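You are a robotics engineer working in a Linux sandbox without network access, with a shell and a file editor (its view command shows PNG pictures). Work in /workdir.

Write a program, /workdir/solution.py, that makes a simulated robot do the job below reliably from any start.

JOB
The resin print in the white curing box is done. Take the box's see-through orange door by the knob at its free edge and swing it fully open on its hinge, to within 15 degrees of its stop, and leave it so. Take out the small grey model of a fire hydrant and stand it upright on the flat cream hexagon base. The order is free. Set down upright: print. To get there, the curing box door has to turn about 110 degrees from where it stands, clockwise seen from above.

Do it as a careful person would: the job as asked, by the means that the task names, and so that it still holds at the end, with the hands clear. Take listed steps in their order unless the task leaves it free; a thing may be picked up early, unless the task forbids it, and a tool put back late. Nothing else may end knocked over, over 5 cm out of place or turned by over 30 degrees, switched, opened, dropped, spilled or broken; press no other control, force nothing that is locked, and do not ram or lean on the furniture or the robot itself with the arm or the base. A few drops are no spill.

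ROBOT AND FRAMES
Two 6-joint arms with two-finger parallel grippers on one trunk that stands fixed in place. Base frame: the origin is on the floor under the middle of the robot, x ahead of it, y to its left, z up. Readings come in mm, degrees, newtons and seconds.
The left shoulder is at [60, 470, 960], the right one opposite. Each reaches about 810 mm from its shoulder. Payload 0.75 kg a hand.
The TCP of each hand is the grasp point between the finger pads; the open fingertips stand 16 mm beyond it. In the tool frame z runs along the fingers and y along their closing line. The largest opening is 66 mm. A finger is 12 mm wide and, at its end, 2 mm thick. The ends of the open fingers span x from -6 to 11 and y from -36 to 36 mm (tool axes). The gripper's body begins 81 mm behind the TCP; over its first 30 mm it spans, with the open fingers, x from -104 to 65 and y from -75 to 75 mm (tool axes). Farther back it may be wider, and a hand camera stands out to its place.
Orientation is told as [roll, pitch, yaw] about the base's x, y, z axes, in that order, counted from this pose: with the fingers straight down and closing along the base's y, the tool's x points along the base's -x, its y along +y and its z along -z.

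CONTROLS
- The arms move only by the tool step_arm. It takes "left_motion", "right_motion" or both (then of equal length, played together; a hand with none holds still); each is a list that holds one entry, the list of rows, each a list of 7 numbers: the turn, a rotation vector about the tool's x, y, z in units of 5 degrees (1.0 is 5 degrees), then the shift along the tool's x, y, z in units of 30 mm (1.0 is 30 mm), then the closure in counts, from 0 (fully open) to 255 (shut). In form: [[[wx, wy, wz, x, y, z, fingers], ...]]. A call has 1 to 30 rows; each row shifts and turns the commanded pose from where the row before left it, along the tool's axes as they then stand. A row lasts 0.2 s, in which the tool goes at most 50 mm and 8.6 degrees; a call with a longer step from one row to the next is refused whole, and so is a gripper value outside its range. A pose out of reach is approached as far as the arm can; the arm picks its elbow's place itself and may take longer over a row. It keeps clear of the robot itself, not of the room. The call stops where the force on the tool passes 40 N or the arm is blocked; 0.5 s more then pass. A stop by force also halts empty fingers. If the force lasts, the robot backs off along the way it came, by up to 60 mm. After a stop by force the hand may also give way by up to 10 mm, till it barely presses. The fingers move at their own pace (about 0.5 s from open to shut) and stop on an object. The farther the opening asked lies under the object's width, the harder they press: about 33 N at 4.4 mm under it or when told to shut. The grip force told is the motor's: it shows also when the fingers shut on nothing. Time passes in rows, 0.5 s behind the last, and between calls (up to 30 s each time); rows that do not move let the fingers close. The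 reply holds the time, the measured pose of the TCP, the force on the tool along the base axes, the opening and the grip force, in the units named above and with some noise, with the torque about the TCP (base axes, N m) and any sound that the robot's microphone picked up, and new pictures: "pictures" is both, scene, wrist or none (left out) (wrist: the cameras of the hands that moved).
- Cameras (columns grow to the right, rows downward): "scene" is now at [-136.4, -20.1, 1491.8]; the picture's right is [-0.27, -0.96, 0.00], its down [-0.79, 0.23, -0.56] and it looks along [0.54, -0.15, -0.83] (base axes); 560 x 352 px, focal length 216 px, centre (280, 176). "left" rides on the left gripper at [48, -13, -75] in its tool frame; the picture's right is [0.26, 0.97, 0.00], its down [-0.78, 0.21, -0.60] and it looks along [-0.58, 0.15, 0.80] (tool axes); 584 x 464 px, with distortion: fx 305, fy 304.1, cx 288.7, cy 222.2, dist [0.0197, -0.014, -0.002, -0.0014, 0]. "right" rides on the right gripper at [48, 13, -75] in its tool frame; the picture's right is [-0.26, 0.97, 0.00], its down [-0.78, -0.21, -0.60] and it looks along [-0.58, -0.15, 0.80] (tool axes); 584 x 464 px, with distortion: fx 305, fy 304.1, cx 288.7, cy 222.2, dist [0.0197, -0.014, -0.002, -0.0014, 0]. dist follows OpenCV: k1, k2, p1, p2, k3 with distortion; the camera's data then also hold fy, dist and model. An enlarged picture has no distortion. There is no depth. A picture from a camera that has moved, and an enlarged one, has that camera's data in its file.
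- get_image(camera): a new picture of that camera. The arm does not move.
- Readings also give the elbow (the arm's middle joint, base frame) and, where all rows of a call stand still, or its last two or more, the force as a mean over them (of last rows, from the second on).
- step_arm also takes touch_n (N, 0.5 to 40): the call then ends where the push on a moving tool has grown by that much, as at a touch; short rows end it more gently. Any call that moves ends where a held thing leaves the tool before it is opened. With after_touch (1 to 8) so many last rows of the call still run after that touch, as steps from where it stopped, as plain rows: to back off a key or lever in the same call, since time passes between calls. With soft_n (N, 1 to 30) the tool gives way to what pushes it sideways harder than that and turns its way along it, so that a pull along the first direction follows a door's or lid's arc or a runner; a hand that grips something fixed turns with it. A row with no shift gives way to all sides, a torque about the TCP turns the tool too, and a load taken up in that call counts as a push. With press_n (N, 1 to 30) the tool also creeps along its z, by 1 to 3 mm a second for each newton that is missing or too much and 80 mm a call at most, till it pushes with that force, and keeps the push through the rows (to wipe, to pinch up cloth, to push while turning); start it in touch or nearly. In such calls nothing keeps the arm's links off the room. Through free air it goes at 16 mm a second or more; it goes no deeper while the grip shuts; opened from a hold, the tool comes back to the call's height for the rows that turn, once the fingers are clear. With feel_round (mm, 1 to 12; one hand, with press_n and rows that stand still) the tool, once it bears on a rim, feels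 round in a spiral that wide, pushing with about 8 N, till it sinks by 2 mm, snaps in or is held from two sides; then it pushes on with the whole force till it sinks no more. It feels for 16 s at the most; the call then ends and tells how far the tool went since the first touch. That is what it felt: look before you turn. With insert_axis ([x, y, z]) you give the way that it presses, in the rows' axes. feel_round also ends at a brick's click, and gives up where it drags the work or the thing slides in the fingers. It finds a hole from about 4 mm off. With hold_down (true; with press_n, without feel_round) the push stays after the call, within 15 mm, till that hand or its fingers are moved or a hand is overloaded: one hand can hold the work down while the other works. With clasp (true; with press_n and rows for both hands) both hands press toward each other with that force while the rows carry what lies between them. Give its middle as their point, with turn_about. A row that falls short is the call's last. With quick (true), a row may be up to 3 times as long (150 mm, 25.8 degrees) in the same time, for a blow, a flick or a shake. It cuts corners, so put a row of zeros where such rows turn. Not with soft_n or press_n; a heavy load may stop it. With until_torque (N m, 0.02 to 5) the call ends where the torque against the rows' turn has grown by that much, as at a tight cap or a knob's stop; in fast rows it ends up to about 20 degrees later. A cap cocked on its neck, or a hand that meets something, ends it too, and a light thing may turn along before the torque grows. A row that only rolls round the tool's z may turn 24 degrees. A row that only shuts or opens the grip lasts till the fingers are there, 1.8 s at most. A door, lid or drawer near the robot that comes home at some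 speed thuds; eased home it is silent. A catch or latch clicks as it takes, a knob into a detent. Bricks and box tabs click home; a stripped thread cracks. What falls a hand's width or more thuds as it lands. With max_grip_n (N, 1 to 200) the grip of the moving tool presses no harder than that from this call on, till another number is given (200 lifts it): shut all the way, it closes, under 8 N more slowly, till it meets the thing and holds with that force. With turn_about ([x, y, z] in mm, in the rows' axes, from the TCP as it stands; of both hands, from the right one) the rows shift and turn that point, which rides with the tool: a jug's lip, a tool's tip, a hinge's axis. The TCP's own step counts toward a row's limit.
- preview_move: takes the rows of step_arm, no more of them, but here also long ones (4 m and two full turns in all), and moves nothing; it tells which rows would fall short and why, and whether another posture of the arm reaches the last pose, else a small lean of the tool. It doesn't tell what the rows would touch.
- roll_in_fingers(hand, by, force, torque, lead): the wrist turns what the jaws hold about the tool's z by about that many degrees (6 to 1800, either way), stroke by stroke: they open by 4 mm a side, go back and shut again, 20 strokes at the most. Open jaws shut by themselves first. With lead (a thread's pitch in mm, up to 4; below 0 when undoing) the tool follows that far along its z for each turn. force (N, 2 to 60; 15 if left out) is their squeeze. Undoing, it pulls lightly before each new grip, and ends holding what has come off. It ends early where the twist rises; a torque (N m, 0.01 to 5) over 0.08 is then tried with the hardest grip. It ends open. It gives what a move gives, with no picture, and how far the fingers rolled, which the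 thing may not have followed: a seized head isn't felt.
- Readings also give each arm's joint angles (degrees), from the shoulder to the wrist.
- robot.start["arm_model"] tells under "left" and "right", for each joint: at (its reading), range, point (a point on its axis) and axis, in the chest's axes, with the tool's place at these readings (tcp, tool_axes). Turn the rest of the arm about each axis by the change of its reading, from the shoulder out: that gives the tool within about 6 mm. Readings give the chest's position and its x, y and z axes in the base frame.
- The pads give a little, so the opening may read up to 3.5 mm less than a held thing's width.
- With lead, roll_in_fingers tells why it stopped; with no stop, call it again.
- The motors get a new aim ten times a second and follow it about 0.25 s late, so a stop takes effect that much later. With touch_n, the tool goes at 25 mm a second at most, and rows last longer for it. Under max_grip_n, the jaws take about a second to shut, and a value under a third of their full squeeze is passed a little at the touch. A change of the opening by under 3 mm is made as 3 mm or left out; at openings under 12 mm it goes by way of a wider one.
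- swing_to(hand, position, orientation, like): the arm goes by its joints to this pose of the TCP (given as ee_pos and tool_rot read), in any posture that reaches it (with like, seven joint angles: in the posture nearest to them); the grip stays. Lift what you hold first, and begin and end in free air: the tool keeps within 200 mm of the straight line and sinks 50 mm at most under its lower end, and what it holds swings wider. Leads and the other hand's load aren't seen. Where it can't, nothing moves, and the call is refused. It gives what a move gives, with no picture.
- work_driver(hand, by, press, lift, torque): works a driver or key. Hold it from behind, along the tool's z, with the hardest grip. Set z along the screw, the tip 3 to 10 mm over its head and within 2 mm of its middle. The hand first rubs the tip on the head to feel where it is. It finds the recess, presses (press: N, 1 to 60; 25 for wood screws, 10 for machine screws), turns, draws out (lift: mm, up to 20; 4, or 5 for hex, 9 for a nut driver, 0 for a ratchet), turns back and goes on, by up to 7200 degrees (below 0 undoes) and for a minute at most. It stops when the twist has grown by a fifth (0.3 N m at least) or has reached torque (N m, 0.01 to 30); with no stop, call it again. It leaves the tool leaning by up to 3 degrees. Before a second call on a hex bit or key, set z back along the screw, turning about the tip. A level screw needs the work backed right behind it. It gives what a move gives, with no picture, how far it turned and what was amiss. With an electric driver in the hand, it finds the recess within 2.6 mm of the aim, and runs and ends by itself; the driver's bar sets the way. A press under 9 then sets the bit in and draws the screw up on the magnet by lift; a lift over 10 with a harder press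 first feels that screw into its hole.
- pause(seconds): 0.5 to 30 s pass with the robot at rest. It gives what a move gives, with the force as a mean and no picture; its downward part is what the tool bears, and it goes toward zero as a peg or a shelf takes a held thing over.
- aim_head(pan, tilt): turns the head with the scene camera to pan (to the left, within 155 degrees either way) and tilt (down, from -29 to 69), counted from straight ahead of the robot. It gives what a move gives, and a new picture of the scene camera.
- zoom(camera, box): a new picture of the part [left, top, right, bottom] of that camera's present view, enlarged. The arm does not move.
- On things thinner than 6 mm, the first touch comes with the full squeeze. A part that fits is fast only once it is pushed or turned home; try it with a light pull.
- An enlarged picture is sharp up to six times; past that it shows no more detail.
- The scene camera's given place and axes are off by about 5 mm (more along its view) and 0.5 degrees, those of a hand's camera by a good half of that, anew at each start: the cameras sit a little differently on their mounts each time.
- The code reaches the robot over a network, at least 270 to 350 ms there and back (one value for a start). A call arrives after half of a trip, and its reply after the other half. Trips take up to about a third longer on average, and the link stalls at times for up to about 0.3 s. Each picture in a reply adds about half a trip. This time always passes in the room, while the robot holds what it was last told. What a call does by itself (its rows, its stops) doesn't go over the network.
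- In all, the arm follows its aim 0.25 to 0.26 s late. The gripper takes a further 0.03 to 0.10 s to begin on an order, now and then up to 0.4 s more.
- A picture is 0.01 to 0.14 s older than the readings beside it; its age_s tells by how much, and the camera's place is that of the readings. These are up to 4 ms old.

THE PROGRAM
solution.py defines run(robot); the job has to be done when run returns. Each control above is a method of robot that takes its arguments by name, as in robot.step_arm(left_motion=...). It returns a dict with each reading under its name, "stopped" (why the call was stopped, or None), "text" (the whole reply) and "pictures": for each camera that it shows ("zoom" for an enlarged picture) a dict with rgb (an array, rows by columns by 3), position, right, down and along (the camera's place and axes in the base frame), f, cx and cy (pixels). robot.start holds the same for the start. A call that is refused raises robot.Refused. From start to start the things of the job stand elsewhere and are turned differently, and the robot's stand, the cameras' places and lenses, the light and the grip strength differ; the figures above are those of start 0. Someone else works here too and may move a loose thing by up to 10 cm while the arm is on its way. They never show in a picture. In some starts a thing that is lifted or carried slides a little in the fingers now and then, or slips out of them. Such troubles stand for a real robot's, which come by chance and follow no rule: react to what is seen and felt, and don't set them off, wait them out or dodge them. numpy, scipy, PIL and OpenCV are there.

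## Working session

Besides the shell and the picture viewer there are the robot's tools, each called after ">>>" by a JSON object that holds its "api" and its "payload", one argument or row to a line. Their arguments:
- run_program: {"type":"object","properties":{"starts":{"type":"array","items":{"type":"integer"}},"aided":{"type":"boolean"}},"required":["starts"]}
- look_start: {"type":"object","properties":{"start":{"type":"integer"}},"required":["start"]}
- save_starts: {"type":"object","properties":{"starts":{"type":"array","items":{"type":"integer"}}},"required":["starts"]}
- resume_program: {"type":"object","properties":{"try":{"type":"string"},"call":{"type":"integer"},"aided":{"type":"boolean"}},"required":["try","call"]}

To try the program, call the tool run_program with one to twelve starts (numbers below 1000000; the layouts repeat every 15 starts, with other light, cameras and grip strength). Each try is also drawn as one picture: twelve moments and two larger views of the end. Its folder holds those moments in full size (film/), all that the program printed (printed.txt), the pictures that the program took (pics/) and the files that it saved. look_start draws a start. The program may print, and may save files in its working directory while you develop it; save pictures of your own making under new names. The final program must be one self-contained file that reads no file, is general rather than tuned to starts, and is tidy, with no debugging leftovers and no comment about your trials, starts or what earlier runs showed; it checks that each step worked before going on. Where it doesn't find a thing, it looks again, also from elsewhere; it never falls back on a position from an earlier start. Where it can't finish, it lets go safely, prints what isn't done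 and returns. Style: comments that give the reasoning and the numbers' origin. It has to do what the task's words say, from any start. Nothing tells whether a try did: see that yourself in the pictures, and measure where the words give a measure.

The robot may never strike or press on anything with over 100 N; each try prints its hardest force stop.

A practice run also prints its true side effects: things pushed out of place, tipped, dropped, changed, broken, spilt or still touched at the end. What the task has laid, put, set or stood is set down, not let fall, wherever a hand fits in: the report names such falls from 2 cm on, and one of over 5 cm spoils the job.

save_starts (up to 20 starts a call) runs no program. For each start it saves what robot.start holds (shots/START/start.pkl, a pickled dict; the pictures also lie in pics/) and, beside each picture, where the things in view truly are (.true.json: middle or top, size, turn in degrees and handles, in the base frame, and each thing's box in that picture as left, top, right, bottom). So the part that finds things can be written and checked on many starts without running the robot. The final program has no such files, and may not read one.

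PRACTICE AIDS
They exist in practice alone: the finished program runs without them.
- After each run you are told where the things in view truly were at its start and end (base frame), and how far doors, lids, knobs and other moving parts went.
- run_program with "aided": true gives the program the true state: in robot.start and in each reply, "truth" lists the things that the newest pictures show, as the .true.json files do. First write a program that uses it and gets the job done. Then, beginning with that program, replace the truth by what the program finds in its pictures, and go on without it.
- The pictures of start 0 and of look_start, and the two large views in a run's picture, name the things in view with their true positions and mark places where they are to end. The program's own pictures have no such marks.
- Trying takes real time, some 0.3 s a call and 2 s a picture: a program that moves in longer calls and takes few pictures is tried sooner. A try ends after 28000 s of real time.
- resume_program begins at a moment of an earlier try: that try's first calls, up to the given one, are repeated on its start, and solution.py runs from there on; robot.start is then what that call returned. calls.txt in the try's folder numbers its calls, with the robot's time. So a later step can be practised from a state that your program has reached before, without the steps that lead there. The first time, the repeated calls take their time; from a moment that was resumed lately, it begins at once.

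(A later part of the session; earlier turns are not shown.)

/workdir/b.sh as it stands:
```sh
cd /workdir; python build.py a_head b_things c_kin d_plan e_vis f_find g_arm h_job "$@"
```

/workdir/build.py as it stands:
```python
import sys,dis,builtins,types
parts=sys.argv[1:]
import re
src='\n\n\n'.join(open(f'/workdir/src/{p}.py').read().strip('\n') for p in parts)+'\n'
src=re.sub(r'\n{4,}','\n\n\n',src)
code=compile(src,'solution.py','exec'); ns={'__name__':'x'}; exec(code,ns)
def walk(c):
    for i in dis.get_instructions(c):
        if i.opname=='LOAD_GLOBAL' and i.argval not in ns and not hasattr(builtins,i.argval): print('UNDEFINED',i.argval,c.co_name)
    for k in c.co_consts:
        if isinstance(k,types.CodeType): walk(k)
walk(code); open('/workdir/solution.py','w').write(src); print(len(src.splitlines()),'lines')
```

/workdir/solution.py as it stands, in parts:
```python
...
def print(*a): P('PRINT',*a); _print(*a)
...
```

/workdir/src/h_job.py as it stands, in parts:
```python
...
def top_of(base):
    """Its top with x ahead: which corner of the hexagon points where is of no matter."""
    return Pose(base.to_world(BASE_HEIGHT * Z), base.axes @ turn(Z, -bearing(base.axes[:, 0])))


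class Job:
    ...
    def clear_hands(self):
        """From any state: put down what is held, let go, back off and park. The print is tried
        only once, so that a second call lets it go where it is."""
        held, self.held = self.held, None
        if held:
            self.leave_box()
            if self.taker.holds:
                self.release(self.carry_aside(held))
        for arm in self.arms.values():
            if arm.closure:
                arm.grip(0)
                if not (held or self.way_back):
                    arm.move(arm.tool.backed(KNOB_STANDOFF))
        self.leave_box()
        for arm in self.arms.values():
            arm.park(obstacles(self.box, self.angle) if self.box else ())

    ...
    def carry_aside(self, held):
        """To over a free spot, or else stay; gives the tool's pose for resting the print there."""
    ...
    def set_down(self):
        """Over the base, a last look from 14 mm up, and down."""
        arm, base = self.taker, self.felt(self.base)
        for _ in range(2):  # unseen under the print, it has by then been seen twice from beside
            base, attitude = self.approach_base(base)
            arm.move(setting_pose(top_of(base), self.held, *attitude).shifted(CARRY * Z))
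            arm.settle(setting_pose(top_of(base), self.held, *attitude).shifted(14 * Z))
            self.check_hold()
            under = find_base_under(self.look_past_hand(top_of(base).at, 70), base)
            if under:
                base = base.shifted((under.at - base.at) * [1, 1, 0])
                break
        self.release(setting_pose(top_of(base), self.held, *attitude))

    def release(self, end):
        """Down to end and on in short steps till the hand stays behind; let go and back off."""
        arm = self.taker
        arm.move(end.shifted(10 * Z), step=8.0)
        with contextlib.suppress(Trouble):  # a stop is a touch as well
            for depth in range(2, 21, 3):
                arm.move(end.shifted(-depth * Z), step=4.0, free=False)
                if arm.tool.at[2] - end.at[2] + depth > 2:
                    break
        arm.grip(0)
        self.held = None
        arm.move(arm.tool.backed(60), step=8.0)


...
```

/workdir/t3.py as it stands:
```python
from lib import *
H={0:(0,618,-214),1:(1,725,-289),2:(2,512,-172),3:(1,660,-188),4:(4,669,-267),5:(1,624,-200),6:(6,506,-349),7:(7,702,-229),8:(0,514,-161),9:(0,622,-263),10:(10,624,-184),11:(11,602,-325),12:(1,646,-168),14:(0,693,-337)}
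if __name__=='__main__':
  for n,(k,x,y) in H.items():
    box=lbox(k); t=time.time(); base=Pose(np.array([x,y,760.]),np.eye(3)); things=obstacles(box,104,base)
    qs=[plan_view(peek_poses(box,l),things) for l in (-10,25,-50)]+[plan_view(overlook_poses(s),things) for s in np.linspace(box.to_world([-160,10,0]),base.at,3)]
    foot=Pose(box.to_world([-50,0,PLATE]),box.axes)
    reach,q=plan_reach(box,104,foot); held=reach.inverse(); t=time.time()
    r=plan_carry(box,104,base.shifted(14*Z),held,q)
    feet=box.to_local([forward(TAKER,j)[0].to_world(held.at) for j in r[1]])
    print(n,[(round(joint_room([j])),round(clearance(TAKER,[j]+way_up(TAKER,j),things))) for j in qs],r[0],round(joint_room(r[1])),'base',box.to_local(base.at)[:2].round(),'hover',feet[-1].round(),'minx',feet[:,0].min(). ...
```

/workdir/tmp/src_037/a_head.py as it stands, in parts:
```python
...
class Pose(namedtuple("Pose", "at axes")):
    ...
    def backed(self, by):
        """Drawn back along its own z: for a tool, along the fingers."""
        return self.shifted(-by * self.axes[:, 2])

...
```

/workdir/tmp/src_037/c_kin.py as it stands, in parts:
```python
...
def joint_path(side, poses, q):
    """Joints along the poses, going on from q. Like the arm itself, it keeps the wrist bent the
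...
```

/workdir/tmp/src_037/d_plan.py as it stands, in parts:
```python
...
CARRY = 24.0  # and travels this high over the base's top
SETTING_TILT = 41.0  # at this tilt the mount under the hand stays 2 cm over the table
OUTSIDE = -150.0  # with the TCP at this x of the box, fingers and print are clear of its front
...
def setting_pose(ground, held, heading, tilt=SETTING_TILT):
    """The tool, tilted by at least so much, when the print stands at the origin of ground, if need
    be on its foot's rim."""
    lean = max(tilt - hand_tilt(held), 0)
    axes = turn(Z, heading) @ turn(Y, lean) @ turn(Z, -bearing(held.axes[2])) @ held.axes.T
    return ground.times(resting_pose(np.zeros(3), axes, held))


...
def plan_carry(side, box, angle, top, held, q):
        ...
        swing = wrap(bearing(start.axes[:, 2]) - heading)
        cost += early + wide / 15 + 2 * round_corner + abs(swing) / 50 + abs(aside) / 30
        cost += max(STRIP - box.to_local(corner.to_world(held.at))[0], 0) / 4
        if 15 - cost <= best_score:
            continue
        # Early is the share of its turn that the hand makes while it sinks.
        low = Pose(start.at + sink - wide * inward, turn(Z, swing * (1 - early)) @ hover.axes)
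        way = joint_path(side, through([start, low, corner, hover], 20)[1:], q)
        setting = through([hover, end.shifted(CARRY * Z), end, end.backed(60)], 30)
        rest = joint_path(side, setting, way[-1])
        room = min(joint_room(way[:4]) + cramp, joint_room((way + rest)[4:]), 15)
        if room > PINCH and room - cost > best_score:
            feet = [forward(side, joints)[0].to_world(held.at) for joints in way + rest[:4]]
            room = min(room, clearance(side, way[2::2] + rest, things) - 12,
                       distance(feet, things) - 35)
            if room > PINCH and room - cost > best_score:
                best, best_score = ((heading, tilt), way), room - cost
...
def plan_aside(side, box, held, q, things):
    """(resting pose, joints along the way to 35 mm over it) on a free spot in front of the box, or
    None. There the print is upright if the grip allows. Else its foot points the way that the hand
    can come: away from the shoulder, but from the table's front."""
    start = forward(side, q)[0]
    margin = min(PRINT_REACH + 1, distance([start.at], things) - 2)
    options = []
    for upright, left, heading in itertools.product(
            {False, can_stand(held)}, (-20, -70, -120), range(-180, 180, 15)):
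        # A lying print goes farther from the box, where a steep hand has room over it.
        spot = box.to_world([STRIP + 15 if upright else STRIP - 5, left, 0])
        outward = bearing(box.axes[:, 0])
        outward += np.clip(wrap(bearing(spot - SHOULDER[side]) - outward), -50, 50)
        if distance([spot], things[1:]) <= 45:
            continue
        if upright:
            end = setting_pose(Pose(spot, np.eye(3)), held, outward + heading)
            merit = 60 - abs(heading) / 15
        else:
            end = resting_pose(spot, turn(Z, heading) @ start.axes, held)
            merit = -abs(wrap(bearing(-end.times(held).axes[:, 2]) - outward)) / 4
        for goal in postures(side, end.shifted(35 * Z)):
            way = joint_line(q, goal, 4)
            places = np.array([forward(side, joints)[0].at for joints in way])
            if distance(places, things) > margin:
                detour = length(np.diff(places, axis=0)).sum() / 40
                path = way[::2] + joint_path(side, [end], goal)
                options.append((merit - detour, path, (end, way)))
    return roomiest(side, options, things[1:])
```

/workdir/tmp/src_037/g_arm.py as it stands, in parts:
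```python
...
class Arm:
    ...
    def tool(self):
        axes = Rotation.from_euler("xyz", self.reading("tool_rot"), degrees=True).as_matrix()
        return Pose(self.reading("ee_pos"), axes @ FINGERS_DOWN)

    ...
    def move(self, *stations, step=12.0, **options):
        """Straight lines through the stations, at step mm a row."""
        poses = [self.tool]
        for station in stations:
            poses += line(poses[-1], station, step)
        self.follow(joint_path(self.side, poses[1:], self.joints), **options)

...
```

```bash
cd /workdir && cat > /tmp/e.py <<'E'
import sys; sys.path.insert(0,'/workdir'); from ed import *
sub('d_plan','path = way[::2] + joint_path(side, [end], goal)','path = way[::2] + joint_path(side, [end, end.backed(LET_GO)], goal)')
sub('d_plan','end, end.backed(60)], 30)','end, end.backed(LET_GO)], 30)')
sub('d_plan','SETTING_TILT = 41.0','LET_GO = 60.0  # the open hand backs off this far: past the print, which is 57 high\nSETTING_TILT = 41.0')
sub('h_job','arm.move(arm.tool.backed(60), step=8.0)','arm.move(arm.tool.backed(LET_GO), step=8.0)')
E
python /tmp/e.py; cat t35.py; (timeout 500 python t35.py 10 0 1 2 4 > /tmp/a.txt & timeout 500 python t35.py 10 6 7 10 11 > /tmp/b.txt; wait); tail -n 12 /tmp/a.txt /tmp/b.txt
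```

```text
from t3 import *
from multiprocessing import Pool
LAYOUTS[13]=(292,409,97); H[13]=(13,628,337)
def chain(a):
    n,k=a; rng=np.random.default_rng(k); lay,x,y=H[n]; box=lbox(lay); side='left' if n==13 else 'right'
    base=Pose(np.array([x,y,760.]),np.eye(3)); things=obstacles(box,105,base); top=base.shifted(14*Z)
    loc=[rng.uniform(-195,-135),rng.uniform(-150,30),0]; yaw=rng.uniform(0,360); up=k%5==0
    foot=Pose(box.to_world(loc),turn(Z,yaw)@box.axes); foot=foot if up else foot.times(LYING); log=[n,k,np.round(loc[:2]),'up' if up else round(yaw)]
    for i in range(5):
        r=plan_pick(side,foot,things) or plan_pick(side,foot,things[:-1])
        if r is None: return log+['NO PICK']
        grip,q=r; held=grip.inverse().times(foot); log.append(f"pick s{0 if stands(foot) else wrap(bearing(grip.axes[:,2])-bearing(-foot.axes[:,2])):.0f} t{-np.degrees(np.arcsin(grip.axes[2,2])):.0f} h{wrap(bearing(grip.axes[:,2])-bearing(box.axes[:,0])):.0f}")
        w=way_clear(side,q,things); c=clearance(side,w[3:]+way_up(side,w[-1]),things)
        if c<15: log.append(f'WAYIN {c:.0f}')
        q=joint_path(side,line(forward(side,q)[0],grip)+[grip.shifted(35*Z)],q)[-1]
        if not(stands(foot) and can_stand(held)):
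            p=plan_aside(side,box,held,q,things)
            if p is None: log.append('no aside')
            else: q=p[1][-1]
            if not can_stand(held):
                if p: foot=p[0].times(held)
                log.append(f'turned {wrap(bearing(-foot.axes[:,2])-bearing(box.axes[:,0])):.0f}'); continue
        r=plan_carry(side,box,105,top,held,q)
        if not r:
            b=plan_bend_over(side,q,held,things); r=b and plan_carry(side,box,105,top,held,b[1])
        if r: return log+['ok']
        p=plan_aside(side,box,held,q,things); log.append('no carry')
        if p: foot=p[0].times(held)
    return log+['STUCK']
if __name__=='__main__':
    for r in Pool(2).map(chain,[(int(n),k) for n in sys.argv[2:] for k in range(int(sys.argv[1]))],1): print(*r)
==> /tmp/a.txt <==
2 8 [-175.   28.] 115 pick s-40 t75 h75 turned 55 pick s0 t45 h55 ok
2 9 [-143.  -98.] 217 pick s170 t60 h27 turned 127 pick s0 t45 h127 ok
4 0 [-157. -101.] up pick s0 t45 h-18 ok
4 1 [-164.   21.] 52 pick s-10 t45 h42 ok
4 2 [-179.  -96.] 293 pick s0 t45 h-67 ok
4 3 [-190. -107.] 288 pick s0 t45 h-72 ok
4 4 [-138.  -58.] 351 pick s-10 t45 h-19 ok
4 5 [-147.   -5.] up pick s0 t45 h-8 ok
4 6 [-163.  -88.] 133 pick s-180 t75 h-47 turned 88 pick s-10 t45 h78 ok
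4 7 [-157.   11.] 279 pick s130 t75 h49 turned -36 pick s20 t45 h-16 ok
4 8 [-175.   28.] 115 pick s-30 t45 h85 ok
4 9 [-143.  -98.] 217 pick s-180 t60 h37 turned -98 pick s20 t45 h-78 ok

==> /tmp/b.txt <==
10 8 [-175.   28.] 115 pick s-30 t60 h85 ok
10 9 [-143.  -98.] 217 pick s-180 t60 h37 turned -113 pick s170 t75 h57 turned -113 pick s170 t75 h57 turned -113 pick s170 t75 h57 turned -113 pick s170 t75 h57 turned -113 STUCK
11 0 [-157. -101.] up pick s0 t45 h28 ok
11 1 [-164.   21.] 52 pick s0 t60 h52 ok
11 2 [-179.  -96.] 293 pick s10 t45 h-57 ok
11 3 [-190. -107.] 288 pick s10 t45 h-62 ok
11 4 [-138.  -58.] 351 pick s0 t45 h-9 ok
11 5 [-147.   -5.] up pick s0 t45 h30 ok
11 6 [-163.  -88.] 133 pick s-180 t75 h-47 turned 103 pick s-20 t45 h83 ok
11 7 [-157.   11.] 279 pick s140 t75 h59 turned -51 pick s20 t45 h-31 ok
11 8 [-175.   28.] 115 pick s-40 t75 h75 turned 55 pick s0 t45 h55 ok
11 9 [-143.  -98.] 217 pick s-160 t60 h57 turned 127 pick s-170 t88 h-43 turned 52 pick s10 t45 h62 ok
```

```bash
cd /workdir && grep -hv " ok$" /tmp/a.txt /tmp/b.txt; cat /tmp/a.txt /tmp/b.txt | wc -l; cp src/d_plan.py /tmp/d_new.py; sed -i 's/\[end, end.backed(LET_GO)\], goal/[end], goal/' src/d_plan.py; python t35.py 10 10 | tail -1; cp /tmp/d_new.py src/d_plan.py; cat t3.py | head -20
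```

```text
7 9 [-143.  -98.] 217 pick s-180 t60 h37 turned -128 pick s-180 t75 h52 turned -113 pick s170 t75 h57 turned -113 pick s170 t75 h57 turned -113 pick s170 t75 h57 turned -113 STUCK
10 6 [-163.  -88.] 133 pick s-180 t75 h-47 turned 118 pick s-180 t75 h-62 turned 118 pick s-180 t75 h-62 turned 118 pick s-180 t75 h-62 turned 118 pick s-180 t75 h-62 turned 118 STUCK
10 9 [-143.  -98.] 217 pick s-180 t60 h37 turned -113 pick s170 t75 h57 turned -113 pick s170 t75 h57 turned -113 pick s170 t75 h57 turned -113 pick s170 t75 h57 turned -113 STUCK
80
10 9 [-143.  -98.] 217 pick s-180 t60 h37 turned -113 pick s170 t75 h57 turned -113 pick s170 t75 h57 turned -98 pick s30 t45 h-68 ok
from lib import *
H={0:(0,618,-214),1:(1,725,-289),2:(2,512,-172),3:(1,660,-188),4:(4,669,-267),5:(1,624,-200),6:(6,506,-349),7:(7,702,-229),8:(0,514,-161),9:(0,622,-263),10:(10,624,-184),11:(11,602,-325),12:(1,646,-168),14:(0,693,-337)}
if __name__=='__main__':
  for n,(k,x,y) in H.items():
    box=lbox(k); t=time.time(); base=Pose(np.array([x,y,760.]),np.eye(3)); things=obstacles(box,104,base)
    qs=[plan_view(peek_poses(box,l),things) for l in (-10,25,-50)]+[plan_view(overlook_poses(s),things) for s in np.linspace(box.to_world([-160,10,0]),base.at,3)]
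    foot=Pose(box.to_world([-50,0,PLATE]),box.axes)
    reach,q=plan_reach(box,104,foot); held=reach.inverse(); t=time.time()
    r=plan_carry(box,104,base.shifted(14*Z),held,q)
    feet=box.to_local([forward(TAKER,j)[0].to_world(held.at) for j in r[1]])
    print(n,[(round(joint_room([j])),round(clearance(TAKER,[j]+way_up(TAKER,j),things))) for j in qs],r[0],round(joint_room(r[1])),'base',box.to_local(base.at)[:2].round(),'hover',feet[-1].round(),'minx',feet[:,0].min().round(),round(time.time()-t,1))
```

```bash
cd /workdir && cat > /tmp/e.py <<'E'
import sys; sys.path.insert(0,'/workdir'); from ed import *
sub('d_plan','[end, end.backed(LET_GO)], goal)','[end, end.backed(LET_GO / 2)], goal)')
sub('d_plan','LET_GO = 60.0  # the open hand backs off this far: past the print, which is 57 high','LET_GO = 60.0  # the open hand backs off this far; where room is scarce, half clears the print')
sub('h_job','self.release(self.carry_aside(held))','self.release(self.carry_aside(held), LET_GO / 2)')
sub('h_job','self.release(setting_pose(top_of(base), self.held, *attitude))','self.release(setting_pose(top_of(base), self.held, *attitude), LET_GO)')
sub('h_job','def release(self, end):','def release(self, end, back):')
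sub('h_job','arm.move(arm.tool.backed(LET_GO), step=8.0)','arm.move(arm.tool.backed(back), step=8.0)')
E
python /tmp/e.py; timeout 560 python t35.py 10 0 1 2 4 6 7 10 11 > /tmp/a.txt; grep -v " ok$" /tmp/a.txt; wc -l /tmp/a.txt
```

```text
7 9 [-143.  -98.] 217 pick s-180 t60 h37 turned -128 pick s-180 t75 h52 turned -113 pick s170 t75 h57 turned -98 pick s160 t75 h62 turned -98 pick s160 t75 h62 turned -98 STUCK
80 /tmp/a.txt
```

```bash
cd /workdir && cp -r src tmp/src_041 && sh b.sh && awk 'length>100' solution.py; grep -nE "DROP|pickle|truth|open\(|dev\.txt|development" solution.py; python - <<'E'
import ast,re,collections
s=open('/workdir/solution.py').read(); t=ast.parse(s)
names=[]
for n in t.body:
    if isinstance(n,(ast.FunctionDef,ast.ClassDef)): names.append(n.name)
    if isinstance(n,ast.ClassDef): names+=[m.name for m in n.body if isinstance(m,ast.FunctionDef)]
    if isinstance(n,ast.Assign):
        for g in n.targets: names+=[x.id for x in ast.walk(g) if isinstance(x,ast.Name)]
print('unused',[n for n in names if len(re.findall(r'\b'+n+r'\b',s))<2])
print(re.findall(r'\n{4,}',s))
E
cp solution.py tmp/final_d.py; wc -l solution.py
```

```text
1651 lines
unused ['run']
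[]
1651 solution.py
```

>>> {"api": "run_program", "payload": {
  "starts": [66,67,68,69,70,71,72,74,75,76,77,208]
}}

```text
start 66: the program ran to its end; ended at 172 s after 80 calls; force stops 0; side effects: none; picture: runs/041_start66/film.png
truly, at the start (base frame, mm): curing box door middle [465.0, -104.0, 906.0], turned to 0.0 degrees (shut 0.0, open 110.0); bare hexagon base middle [506.0, -349.0, 767.0], turned 138.0 degrees; curing box middle [570.0, -100.0, 877.0], turned 0.0 degrees; start key middle [470.0, -160.0, 793.0], slid to -0.0 (shut 0.0, open 2.0)
truly, at the end (base frame, mm): curing box door middle [368.0, 32.0, 906.0], turned to 107.4 degrees (shut 0.0, open 110.0); hydrant print middle [508.0, -346.0, 802.0], turned -12.0 degrees; bare hexagon base middle [506.0, -349.0, 767.0], turned 138.0 degrees
truly, parts that move: curing box door turns from 0 (shut) to 110 (open) degrees: 0 at the start, 0 to 107.4 on the way, 107.4 at the end; start key slides from 0 (shut) to 2 (open) mm: -0 at the start, -0 to -0 on the way, -0 at the end; shaker switch turns from -9 (shut) to 9 (open) degrees: -9 at the start, -9 to -9 on the way, -9 at the end; shaker cup slides from 0 (shut) to 4 (open) mm: -0 at the start, -0 to -0 on the way, -0 at the end; turntable switch turns from -9 (shut) to 9 (open) degrees: -9 at the start, -9 to -9 on the way, -9 at the end; curing plate turns from 0 (shut) to 360 (open) degrees: 0.2 at the start, 0.1 to 1.8 on the way, 1.8 at the end
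The door is open.
The print stands on the base.

start 67: the program ran to its end; ended at 199 s after 92 calls; force stops 0; side effects: none; picture: runs/041_start67/film.png
truly, at the start (base frame, mm): curing box door middle [544.0, -27.0, 906.0], turned to 0.0 degrees (shut 0.0, open 110.0); bare hexagon base middle [702.0, -229.0, 767.0], turned -72.0 degrees; curing box middle [615.0, 49.0, 877.0], turned 45.0 degrees; start key middle [587.0, -64.0, 793.0], slid to -0.0 (shut 0.0, open 2.0)
truly, at the end (base frame, mm): curing box door middle [384.0, -8.0, 906.0], turned to 102.9 degrees (shut 0.0, open 110.0); hydrant print middle [704.0, -231.0, 802.0], turned 44.0 degrees; bare hexagon base middle [702.0, -229.0, 767.0], turned -72.0 degrees
truly, parts that move: curing box door turns from 0 (shut) to 110 (open) degrees: 0 at the start, 0 to 102.9 on the way, 102.9 at the end; start key slides from 0 (shut) to 2 (open) mm: -0 at the start, -0 to -0 on the way, -0 at the end; shaker switch turns from -9 (shut) to 9 (open) degrees: -9 at the start, -9 to -9 on the way, -9 at the end; shaker cup slides from 0 (shut) to 4 (open) mm: -0 at the start, -0 to -0 on the way, -0 at the end; turntable switch turns from -9 (shut) to 9 (open) degrees: -9 at the start, -9 to -9 on the way, -9 at the end; curing plate turns from 0 (shut) to 360 (open) degrees: 0.1 at the start, 0.1 to 1.3 on the way, 0.7 at the end
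The door is open.
The print stands on the base.

start 68: the program ran to its end; ended at 187 s after 84 calls; force stops 0; side effects: none; picture: runs/041_start68/film.png
truly, at the start (base frame, mm): curing box door middle [473.0, -27.0, 906.0], turned to 0.0 degrees (shut 0.0, open 110.0); bare hexagon base middle [514.0, -161.0, 767.0], turned 22.0 degrees; curing box middle [544.0, 49.0, 877.0], turned 45.0 degrees
truly, at the end (base frame, mm): curing box door middle [308.0, 1.0, 906.0], turned to 108.5 degrees (shut 0.0, open 110.0); hydrant print middle [515.0, -159.0, 802.0], turned 14.0 degrees; bare hexagon base middle [514.0, -161.0, 767.0], turned 22.0 degrees
truly, parts that move: curing box door turns from 0 (shut) to 110 (open) degrees: 0 at the start, 0 to 108.5 on the way, 108.5 at the end; start key slides from 0 (shut) to 2 (open) mm: -0 at the start, -0 to -0 on the way, -0 at the end; shaker switch turns from -9 (shut) to 9 (open) degrees: -9 at the start, -9 to -9 on the way, -9 at the end; shaker cup slides from 0 (shut) to 4 (open) mm: -0 at the start, -0 to -0 on the way, -0 at the end; turntable switch turns from -9 (shut) to 9 (open) degrees: -9 at the start, -9 to -9 on the way, -9 at the end; curing plate turns from 0 (shut) to 360 (open) degrees: 0.1 at the start, 0.1 to 2.1 on the way, 2.1 at the end
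The door is open.
The print stands on the base.

start 69: the program ran to its end; ended at 177 s after 83 calls; force stops 0; side effects: none; picture: runs/041_start69/film.png
truly, at the start (base frame, mm): curing box door middle [473.0, -27.0, 906.0], turned to 0.0 degrees (shut 0.0, open 110.0); bare hexagon base middle [622.0, -263.0, 767.0], turned 133.0 degrees; curing box middle [544.0, 49.0, 877.0], turned 45.0 degrees; curing plate middle [544.0, 49.0, 821.0], turned to 0.0 degrees (shut 0.0, open 360.0)
truly, at the end (base frame, mm): curing box door middle [312.0, -6.0, 906.0], turned to 104.2 degrees (shut 0.0, open 110.0); hydrant print middle [623.0, -261.0, 802.0], turned 1.0 degrees; bare hexagon base middle [622.0, -263.0, 767.0], turned 133.0 degrees
truly, parts that move: curing box door turns from 0 (shut) to 110 (open) degrees: 0 at the start, 0 to 104.2 on the way, 104.2 at the end; curing plate turns from 0 (shut) to 360 (open) degrees: 0 at the start, -1.6 to 1.1 on the way, -1.6 at the end; start key slides from 0 (shut) to 2 (open) mm: -0 at the start, -0 to -0 on the way, -0 at the end; shaker switch turns from -9 (shut) to 9 (open) degrees: -9 at the start, -9 to -9 on the way, -9 at the end; shaker cup slides from 0 (shut) to 4 (open) mm: -0 at the start, -0 to -0 on the way, -0 at the end; turntable switch turns from -9 (shut) to 9 (open) degrees: -9 at the start, -9 to -9 on the way, -9 at the end
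The door is open.
The print stands on the base.

start 70: the program ran to its end; ended at 170 s after 79 calls; force stops 0; side effects: none; picture: runs/041_start70/film.png
truly, at the start (base frame, mm): curing box door middle [473.0, 43.0, 906.0], turned to 0.0 degrees (shut 0.0, open 110.0); bare hexagon base middle [624.0, -184.0, 767.0], turned 25.0 degrees; curing box middle [544.0, 120.0, 877.0], turned 45.0 degrees
truly, at the end (base frame, mm): curing box door middle [310.0, 67.0, 906.0], turned to 106.3 degrees (shut 0.0, open 110.0); hydrant print middle [624.0, -180.0, 802.0], turned 4.0 degrees; bare hexagon base middle [624.0, -184.0, 767.0], turned 25.0 degrees
truly, parts that move: curing box door turns from 0 (shut) to 110 (open) degrees: 0 at the start, 0 to 106.3 on the way, 106.3 at the end; start key slides from 0 (shut) to 2 (open) mm: -0 at the start, -0 to -0 on the way, -0 at the end; shaker switch turns from -9 (shut) to 9 (open) degrees: -9 at the start, -9 to -9 on the way, -9 at the end; shaker cup slides from 0 (shut) to 4 (open) mm: -0 at the start, -0 to -0 on the way, -0 at the end; turntable switch turns from -9 (shut) to 9 (open) degrees: -9 at the start, -9 to -9 on the way, -9 at the end; curing plate turns from 0 (shut) to 360 (open) degrees: 0.1 at the start, 0 to 1.6 on the way, 1.4 at the end
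The door is open.
The print stands on the base.

start 71: the program ran to its end; ended at 172 s after 83 calls; force stops 0; side effects: none; picture: runs/041_start71/film.png
truly, at the start (base frame, mm): curing box door middle [515.0, -54.0, 906.0], turned to 0.0 degrees (shut 0.0, open 110.0); bare hexagon base middle [602.0, -325.0, 767.0], turned -162.0 degrees; start key middle [520.0, -110.0, 793.0], slid to -0.0 (shut 0.0, open 2.0); curing box middle [620.0, -50.0, 877.0], turned 0.0 degrees
truly, at the end (base frame, mm): curing box door middle [416.0, 75.0, 906.0], turned to 103.4 degrees (shut 0.0, open 110.0); hydrant print middle [605.0, -322.0, 802.0], turned -4.0 degrees; bare hexagon base middle [602.0, -325.0, 767.0], turned -162.0 degrees
truly, parts that move: curing box door turns from 0 (shut) to 110 (open) degrees: 0 at the start, 0 to 103.4 on the way, 103.4 at the end; start key slides from 0 (shut) to 2 (open) mm: -0 at the start, -0 to -0 on the way, -0 at the end; shaker switch turns from -9 (shut) to 9 (open) degrees: -9 at the start, -9 to -9 on the way, -9 at the end; shaker cup slides from 0 (shut) to 4 (open) mm: -0 at the start, -0 to -0 on the way, -0 at the end; turntable switch turns from -9 (shut) to 9 (open) degrees: -9 at the start, -9 to -9 on the way, -9 at the end; curing plate turns from 0 (shut) to 360 (open) degrees: 0.2 at the start, 0.2 to 1.3 on the way, 1.3 at the end
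The door is open.
The print stands on the base.

start 72: the program ran to its end; ended at 189 s after 84 calls; force stops 0; side effects: none; picture: runs/041_start72/film.png
truly, at the start (base frame, mm): curing box door middle [509.0, -63.0, 906.0], turned to 0.0 degrees (shut 0.0, open 110.0); hydrant print middle [543.0, -20.0, 851.0], turned 45.0 degrees; bare hexagon base middle [646.0, -168.0, 767.0], turned 105.0 degrees; curing box middle [580.0, 14.0, 877.0], turned 45.0 degrees; start key middle [551.0, -99.0, 793.0], slid to -0.0 (shut 0.0, open 2.0)
truly, at the end (base frame, mm): curing box door middle [344.0, -35.0, 906.0], turned to 106.4 degrees (shut 0.0, open 110.0); hydrant print middle [647.0, -169.0, 802.0], turned 83.0 degrees; bare hexagon base middle [646.0, -168.0, 767.0], turned 105.0 degrees
truly, parts that move: curing box door turns from 0 (shut) to 110 (open) degrees: 0 at the start, 0 to 106.4 on the way, 106.4 at the end; start key slides from 0 (shut) to 2 (open) mm: -0 at the start, -0 to -0 on the way, -0 at the end; shaker switch turns from -9 (shut) to 9 (open) degrees: -9 at the start, -9 to -9 on the way, -9 at the end; shaker cup slides from 0 (shut) to 4 (open) mm: -0 at the start, -0 to -0 on the way, -0 at the end; turntable switch turns from -9 (shut) to 9 (open) degrees: -9 at the start, -9 to -9 on the way, -9 at the end; curing plate turns from 0 (shut) to 360 (open) degrees: 0 at the start, 0 to 1.3 on the way, 1.2 at the end
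The door is open.
The print stands on the base.

start 74: the program ran to its end; ended at 216 s after 97 calls; force stops 0; side effects: none; picture: runs/041_start74/film.png
truly, at the start (base frame, mm): curing box door middle [473.0, -27.0, 906.0], turned to 0.0 degrees (shut 0.0, open 110.0); bare hexagon base middle [693.0, -337.0, 767.0], turned -106.0 degrees; curing box middle [544.0, 49.0, 877.0], turned 45.0 degrees; start key middle [516.0, -64.0, 793.0], slid to -0.0 (shut 0.0, open 2.0)
truly, at the end (base frame, mm): curing box door middle [310.0, -3.0, 906.0], turned to 105.4 degrees (shut 0.0, open 110.0); hydrant print middle [694.0, -333.0, 802.0], turned 5.0 degrees; bare hexagon base middle [693.0, -337.0, 767.0], turned -106.0 degrees
truly, parts that move: curing box door turns from 0 (shut) to 110 (open) degrees: 0 at the start, 0 to 105.4 on the way, 105.4 at the end; start key slides from 0 (shut) to 2 (open) mm: -0 at the start, -0 to -0 on the way, -0 at the end; shaker switch turns from -9 (shut) to 9 (open) degrees: -9 at the start, -9 to -9 on the way, -9 at the end; shaker cup slides from 0 (shut) to 4 (open) mm: -0 at the start, -0 to -0 on the way, -0 at the end; turntable switch turns from -9 (shut) to 9 (open) degrees: -9 at the start, -9 to -9 on the way, -9 at the end; curing plate turns from 0 (shut) to 360 (open) degrees: 0.1 at the start, -2.2 to 2.1 on the way, -2.2 at the end; turntable platter turns from 0 (shut) to 360 (open) degrees: -0 at the start, -0 to -0 on the way, -0 at the end
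The print is not where it stood; backing out to look again.
The door is open.
The print stands on the base.

start 75: the program ran to its end; ended at 170 s after 81 calls; force stops 0; side effects: none; picture: runs/041_start75/film.png
truly, at the start (base frame, mm): curing box door middle [473.0, -27.0, 906.0], turned to 0.0 degrees (shut 0.0, open 110.0); bare hexagon base middle [618.0, -214.0, 767.0], turned -30.0 degrees; curing box middle [544.0, 49.0, 877.0], turned 45.0 degrees; start key middle [516.0, -64.0, 793.0], slid to -0.0 (shut 0.0, open 2.0)
truly, at the end (base frame, mm): curing box door middle [311.0, -5.0, 906.0], turned to 105.5 degrees (shut 0.0, open 110.0); hydrant print middle [620.0, -211.0, 802.0], turned 5.0 degrees; bare hexagon base middle [618.0, -214.0, 767.0], turned -30.0 degrees
truly, parts that move: curing box door turns from 0 (shut) to 110 (open) degrees: 0 at the start, 0 to 105.5 on the way, 105.5 at the end; start key slides from 0 (shut) to 2 (open) mm: -0 at the start, -0 to -0 on the way, -0 at the end; shaker switch turns from -9 (shut) to 9 (open) degrees: -9 at the start, -9 to -9 on the way, -9 at the end; shaker cup slides from 0 (shut) to 4 (open) mm: -0 at the start, -0 to -0 on the way, -0 at the end; turntable switch turns from -9 (shut) to 9 (open) degrees: -9 at the start, -9 to -9 on the way, -9 at the end; curing plate turns from 0 (shut) to 360 (open) degrees: 0 at the start, -0.1 to 0.3 on the way, 0.3 at the end
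The door is open.
The print stands on the base.

start 76: the program ran to its end; ended at 243 s after 99 calls; force stops 0; side effects: none; picture: runs/041_start76/film.png
truly, at the start (base frame, mm): curing box door middle [509.0, -63.0, 906.0], turned to 0.0 degrees (shut 0.0, open 110.0); bare hexagon base middle [725.0, -289.0, 767.0], turned -119.0 degrees; curing box middle [580.0, 14.0, 877.0], turned 45.0 degrees; start key middle [551.0, -99.0, 793.0], slid to -0.0 (shut 0.0, open 2.0)
truly, at the end (base frame, mm): curing box door middle [345.0, -39.0, 906.0], turned to 106.2 degrees (shut 0.0, open 110.0); hydrant print middle [722.0, -290.0, 802.0], turned 38.0 degrees; bare hexagon base middle [725.0, -289.0, 767.0], turned -119.0 degrees
truly, parts that move: curing box door turns from 0 (shut) to 110 (open) degrees: 0 at the start, 0 to 106.2 on the way, 106.2 at the end; start key slides from 0 (shut) to 2 (open) mm: -0 at the start, -0 to -0 on the way, -0 at the end; shaker switch turns from -9 (shut) to 9 (open) degrees: -9 at the start, -9 to -9 on the way, -9 at the end; shaker cup slides from 0 (shut) to 4 (open) mm: -0 at the start, -0 to -0 on the way, -0 at the end; turntable switch turns from -9 (shut) to 9 (open) degrees: -9 at the start, -9 to -9 on the way, -9 at the end; curing plate turns from 0 (shut) to 360 (open) degrees: 0.1 at the start, -2.9 to 1.7 on the way, -2.9 at the end; turntable platter turns from 0 (shut) to 360 (open) degrees: -0 at the start, -0 to -0 on the way, -0 at the end
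The print is not where it stood; backing out to look again.
The door is open.
The print stands on the base.

start 77: the program ran to its end; ended at 165 s after 80 calls; force stops 0; side effects: none; picture: runs/041_start77/film.png
truly, at the start (base frame, mm): curing box door middle [465.0, -4.0, 906.0], turned to 0.0 degrees (shut 0.0, open 110.0); bare hexagon base middle [512.0, -172.0, 767.0], turned -169.0 degrees; curing box middle [570.0, 0.0, 877.0], turned 0.0 degrees; rough round base middle [660.0, -195.0, 764.0], turned 0.0 degrees; unpainted plaque middle [665.0, -270.0, 762.0], turned -84.0 degrees; shaker switch middle [672.0, -411.0, 791.0], turned to -9.0 degrees (shut -9.0, open 9.0); shaker cup middle [730.0, -385.0, 841.0], slid to -0.0 (shut 0.0, open 4.0)
truly, at the end (base frame, mm): curing box door middle [368.0, 132.0, 906.0], turned to 107.4 degrees (shut 0.0, open 110.0); hydrant print middle [511.0, -168.0, 802.0], turned 25.0 degrees; bare hexagon base middle [512.0, -172.0, 767.0], turned -169.0 degrees
truly, parts that move: curing box door turns from 0 (shut) to 110 (open) degrees: 0 at the start, 0 to 107.4 on the way, 107.4 at the end; shaker switch turns from -9 (shut) to 9 (open) degrees: -9 at the start, -9 to -9 on the way, -9 at the end; shaker cup slides from 0 (shut) to 4 (open) mm: -0 at the start, -0 to -0 on the way, -0 at the end; start key slides from 0 (shut) to 2 (open) mm: -0 at the start, -0 to -0 on the way, -0 at the end; turntable switch turns from -9 (shut) to 9 (open) degrees: -9 at the start, -9 to -9 on the way, -9 at the end; curing plate turns from 0 (shut) to 360 (open) degrees: 0.1 at the start, 0.1 to 1.1 on the way, 1.1 at the end
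The door is open.
The print stands on the base.

start 208: the program ran to its end; ended at 179 s after 95 calls; force stops 0; side effects: none; picture: runs/041_start208/film.png
truly, at the start (base frame, mm): curing box door middle [304.0, 316.0, 906.0], turned to 0.0 degrees (shut 0.0, open 110.0); bare hexagon base middle [628.0, 337.0, 767.0], turned 20.0 degrees; curing box middle [301.0, 420.0, 877.0], turned 89.0 degrees; unpainted plaque middle [570.0, 515.0, 762.0], turned 6.0 degrees
truly, at the end (base frame, mm): curing box door middle [190.0, 191.0, 906.0], turned to 106.1 degrees (shut 0.0, open 110.0); hydrant print middle [628.0, 336.0, 802.0], turned 49.0 degrees; bare hexagon base middle [628.0, 337.0, 767.0], turned 20.0 degrees; curing box middle [290.0, 409.0, 877.0], turned 98.0 degrees; curing plate middle [290.0, 409.0, 821.0], turned to -0.2 degrees (shut 0.0, open 360.0); turntable platter middle [505.0, 780.0, 801.0], turned to -0.0 degrees (shut 0.0, open 360.0)
truly, parts that move: curing box door turns from 0 (shut) to 110 (open) degrees: 0 at the start, 0 to 106.3 on the way, 106.1 at the end; start key slides from 0 (shut) to 2 (open) mm: -0 at the start, -0 to -0 on the way, -0 at the end; shaker switch turns from -9 (shut) to 9 (open) degrees: -9 at the start, -9 to -9 on the way, -9 at the end; shaker cup slides from 0 (shut) to 4 (open) mm: -0 at the start, -0 to -0 on the way, -0 at the end; turntable switch turns from -9 (shut) to 9 (open) degrees: -9 at the start, -9 to -9 on the way, -9 at the end; turntable platter turns from 0 (shut) to 360 (open) degrees: -0 at the start, -0 to -0 on the way, -0 at the end; curing plate turns from 0 (shut) to 360 (open) degrees: -1.4 at the start, -1.4 to -0.2 on the way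, -0.2 at the end
The door is open.
The print stands on the base.
```

View /workdir/runs/041_start76/film.png

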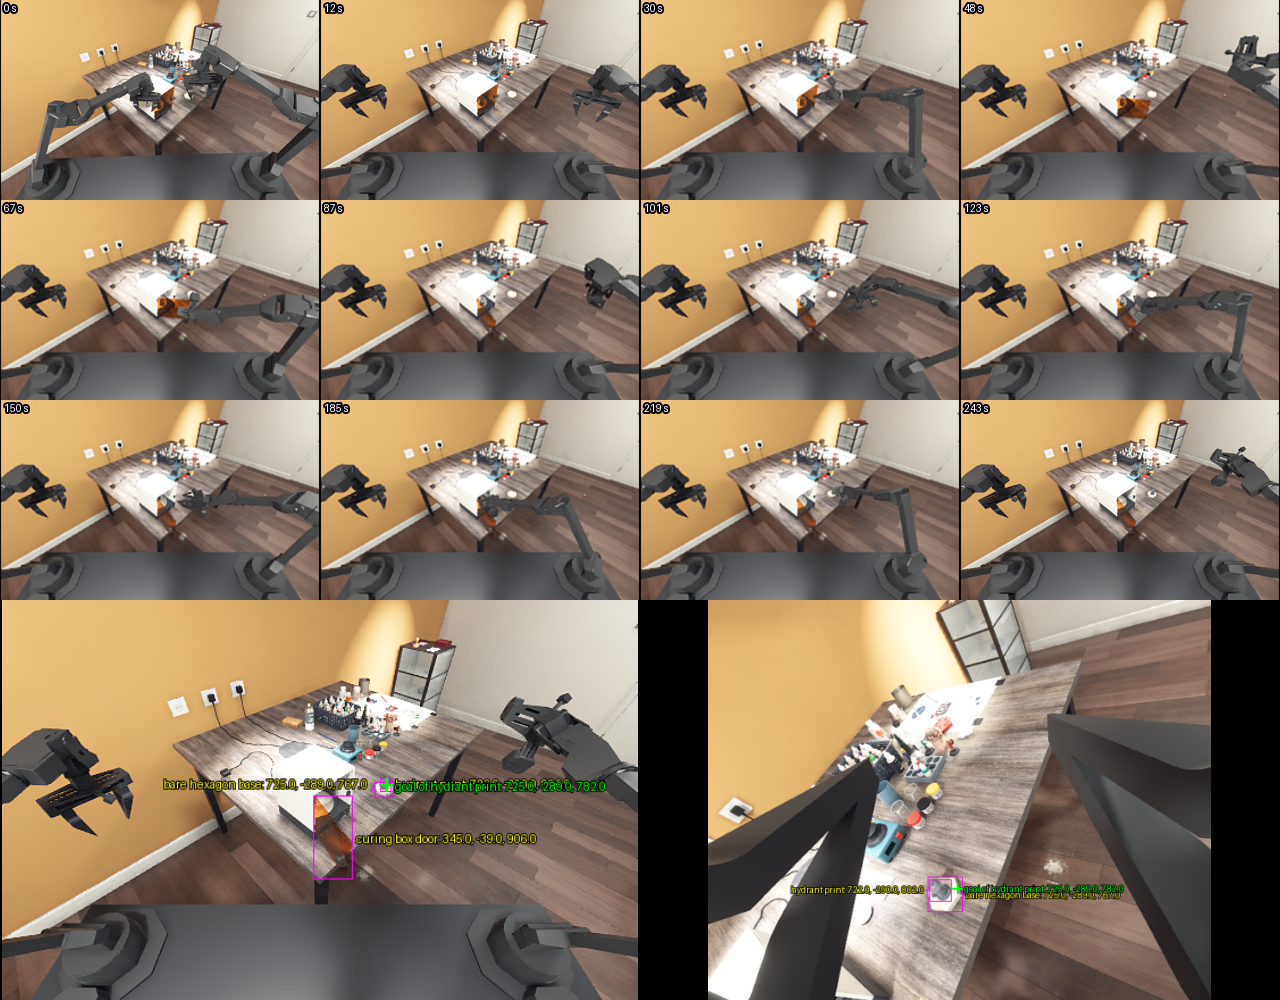

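```bash
cd /workdir; cmp solution.py tmp/final_d.py && grep -niE "\b(trial|tries|earlier run|layout|debug|todo|start [0-9]|starts)\b" solution.py; grep -n "^import\|^from" solution.py; grep -c "print(" solution.py
```

```text
1375:        """Along the arc in short parts. Each starts from where the door has drawn the soft arm,
8:import contextlib
9:import itertools
10:from collections import namedtuple
12:import cv2
13:import numpy as np
14:from scipy.ndimage import map_coordinates
15:from scipy.spatial.transform import Rotation
13
```

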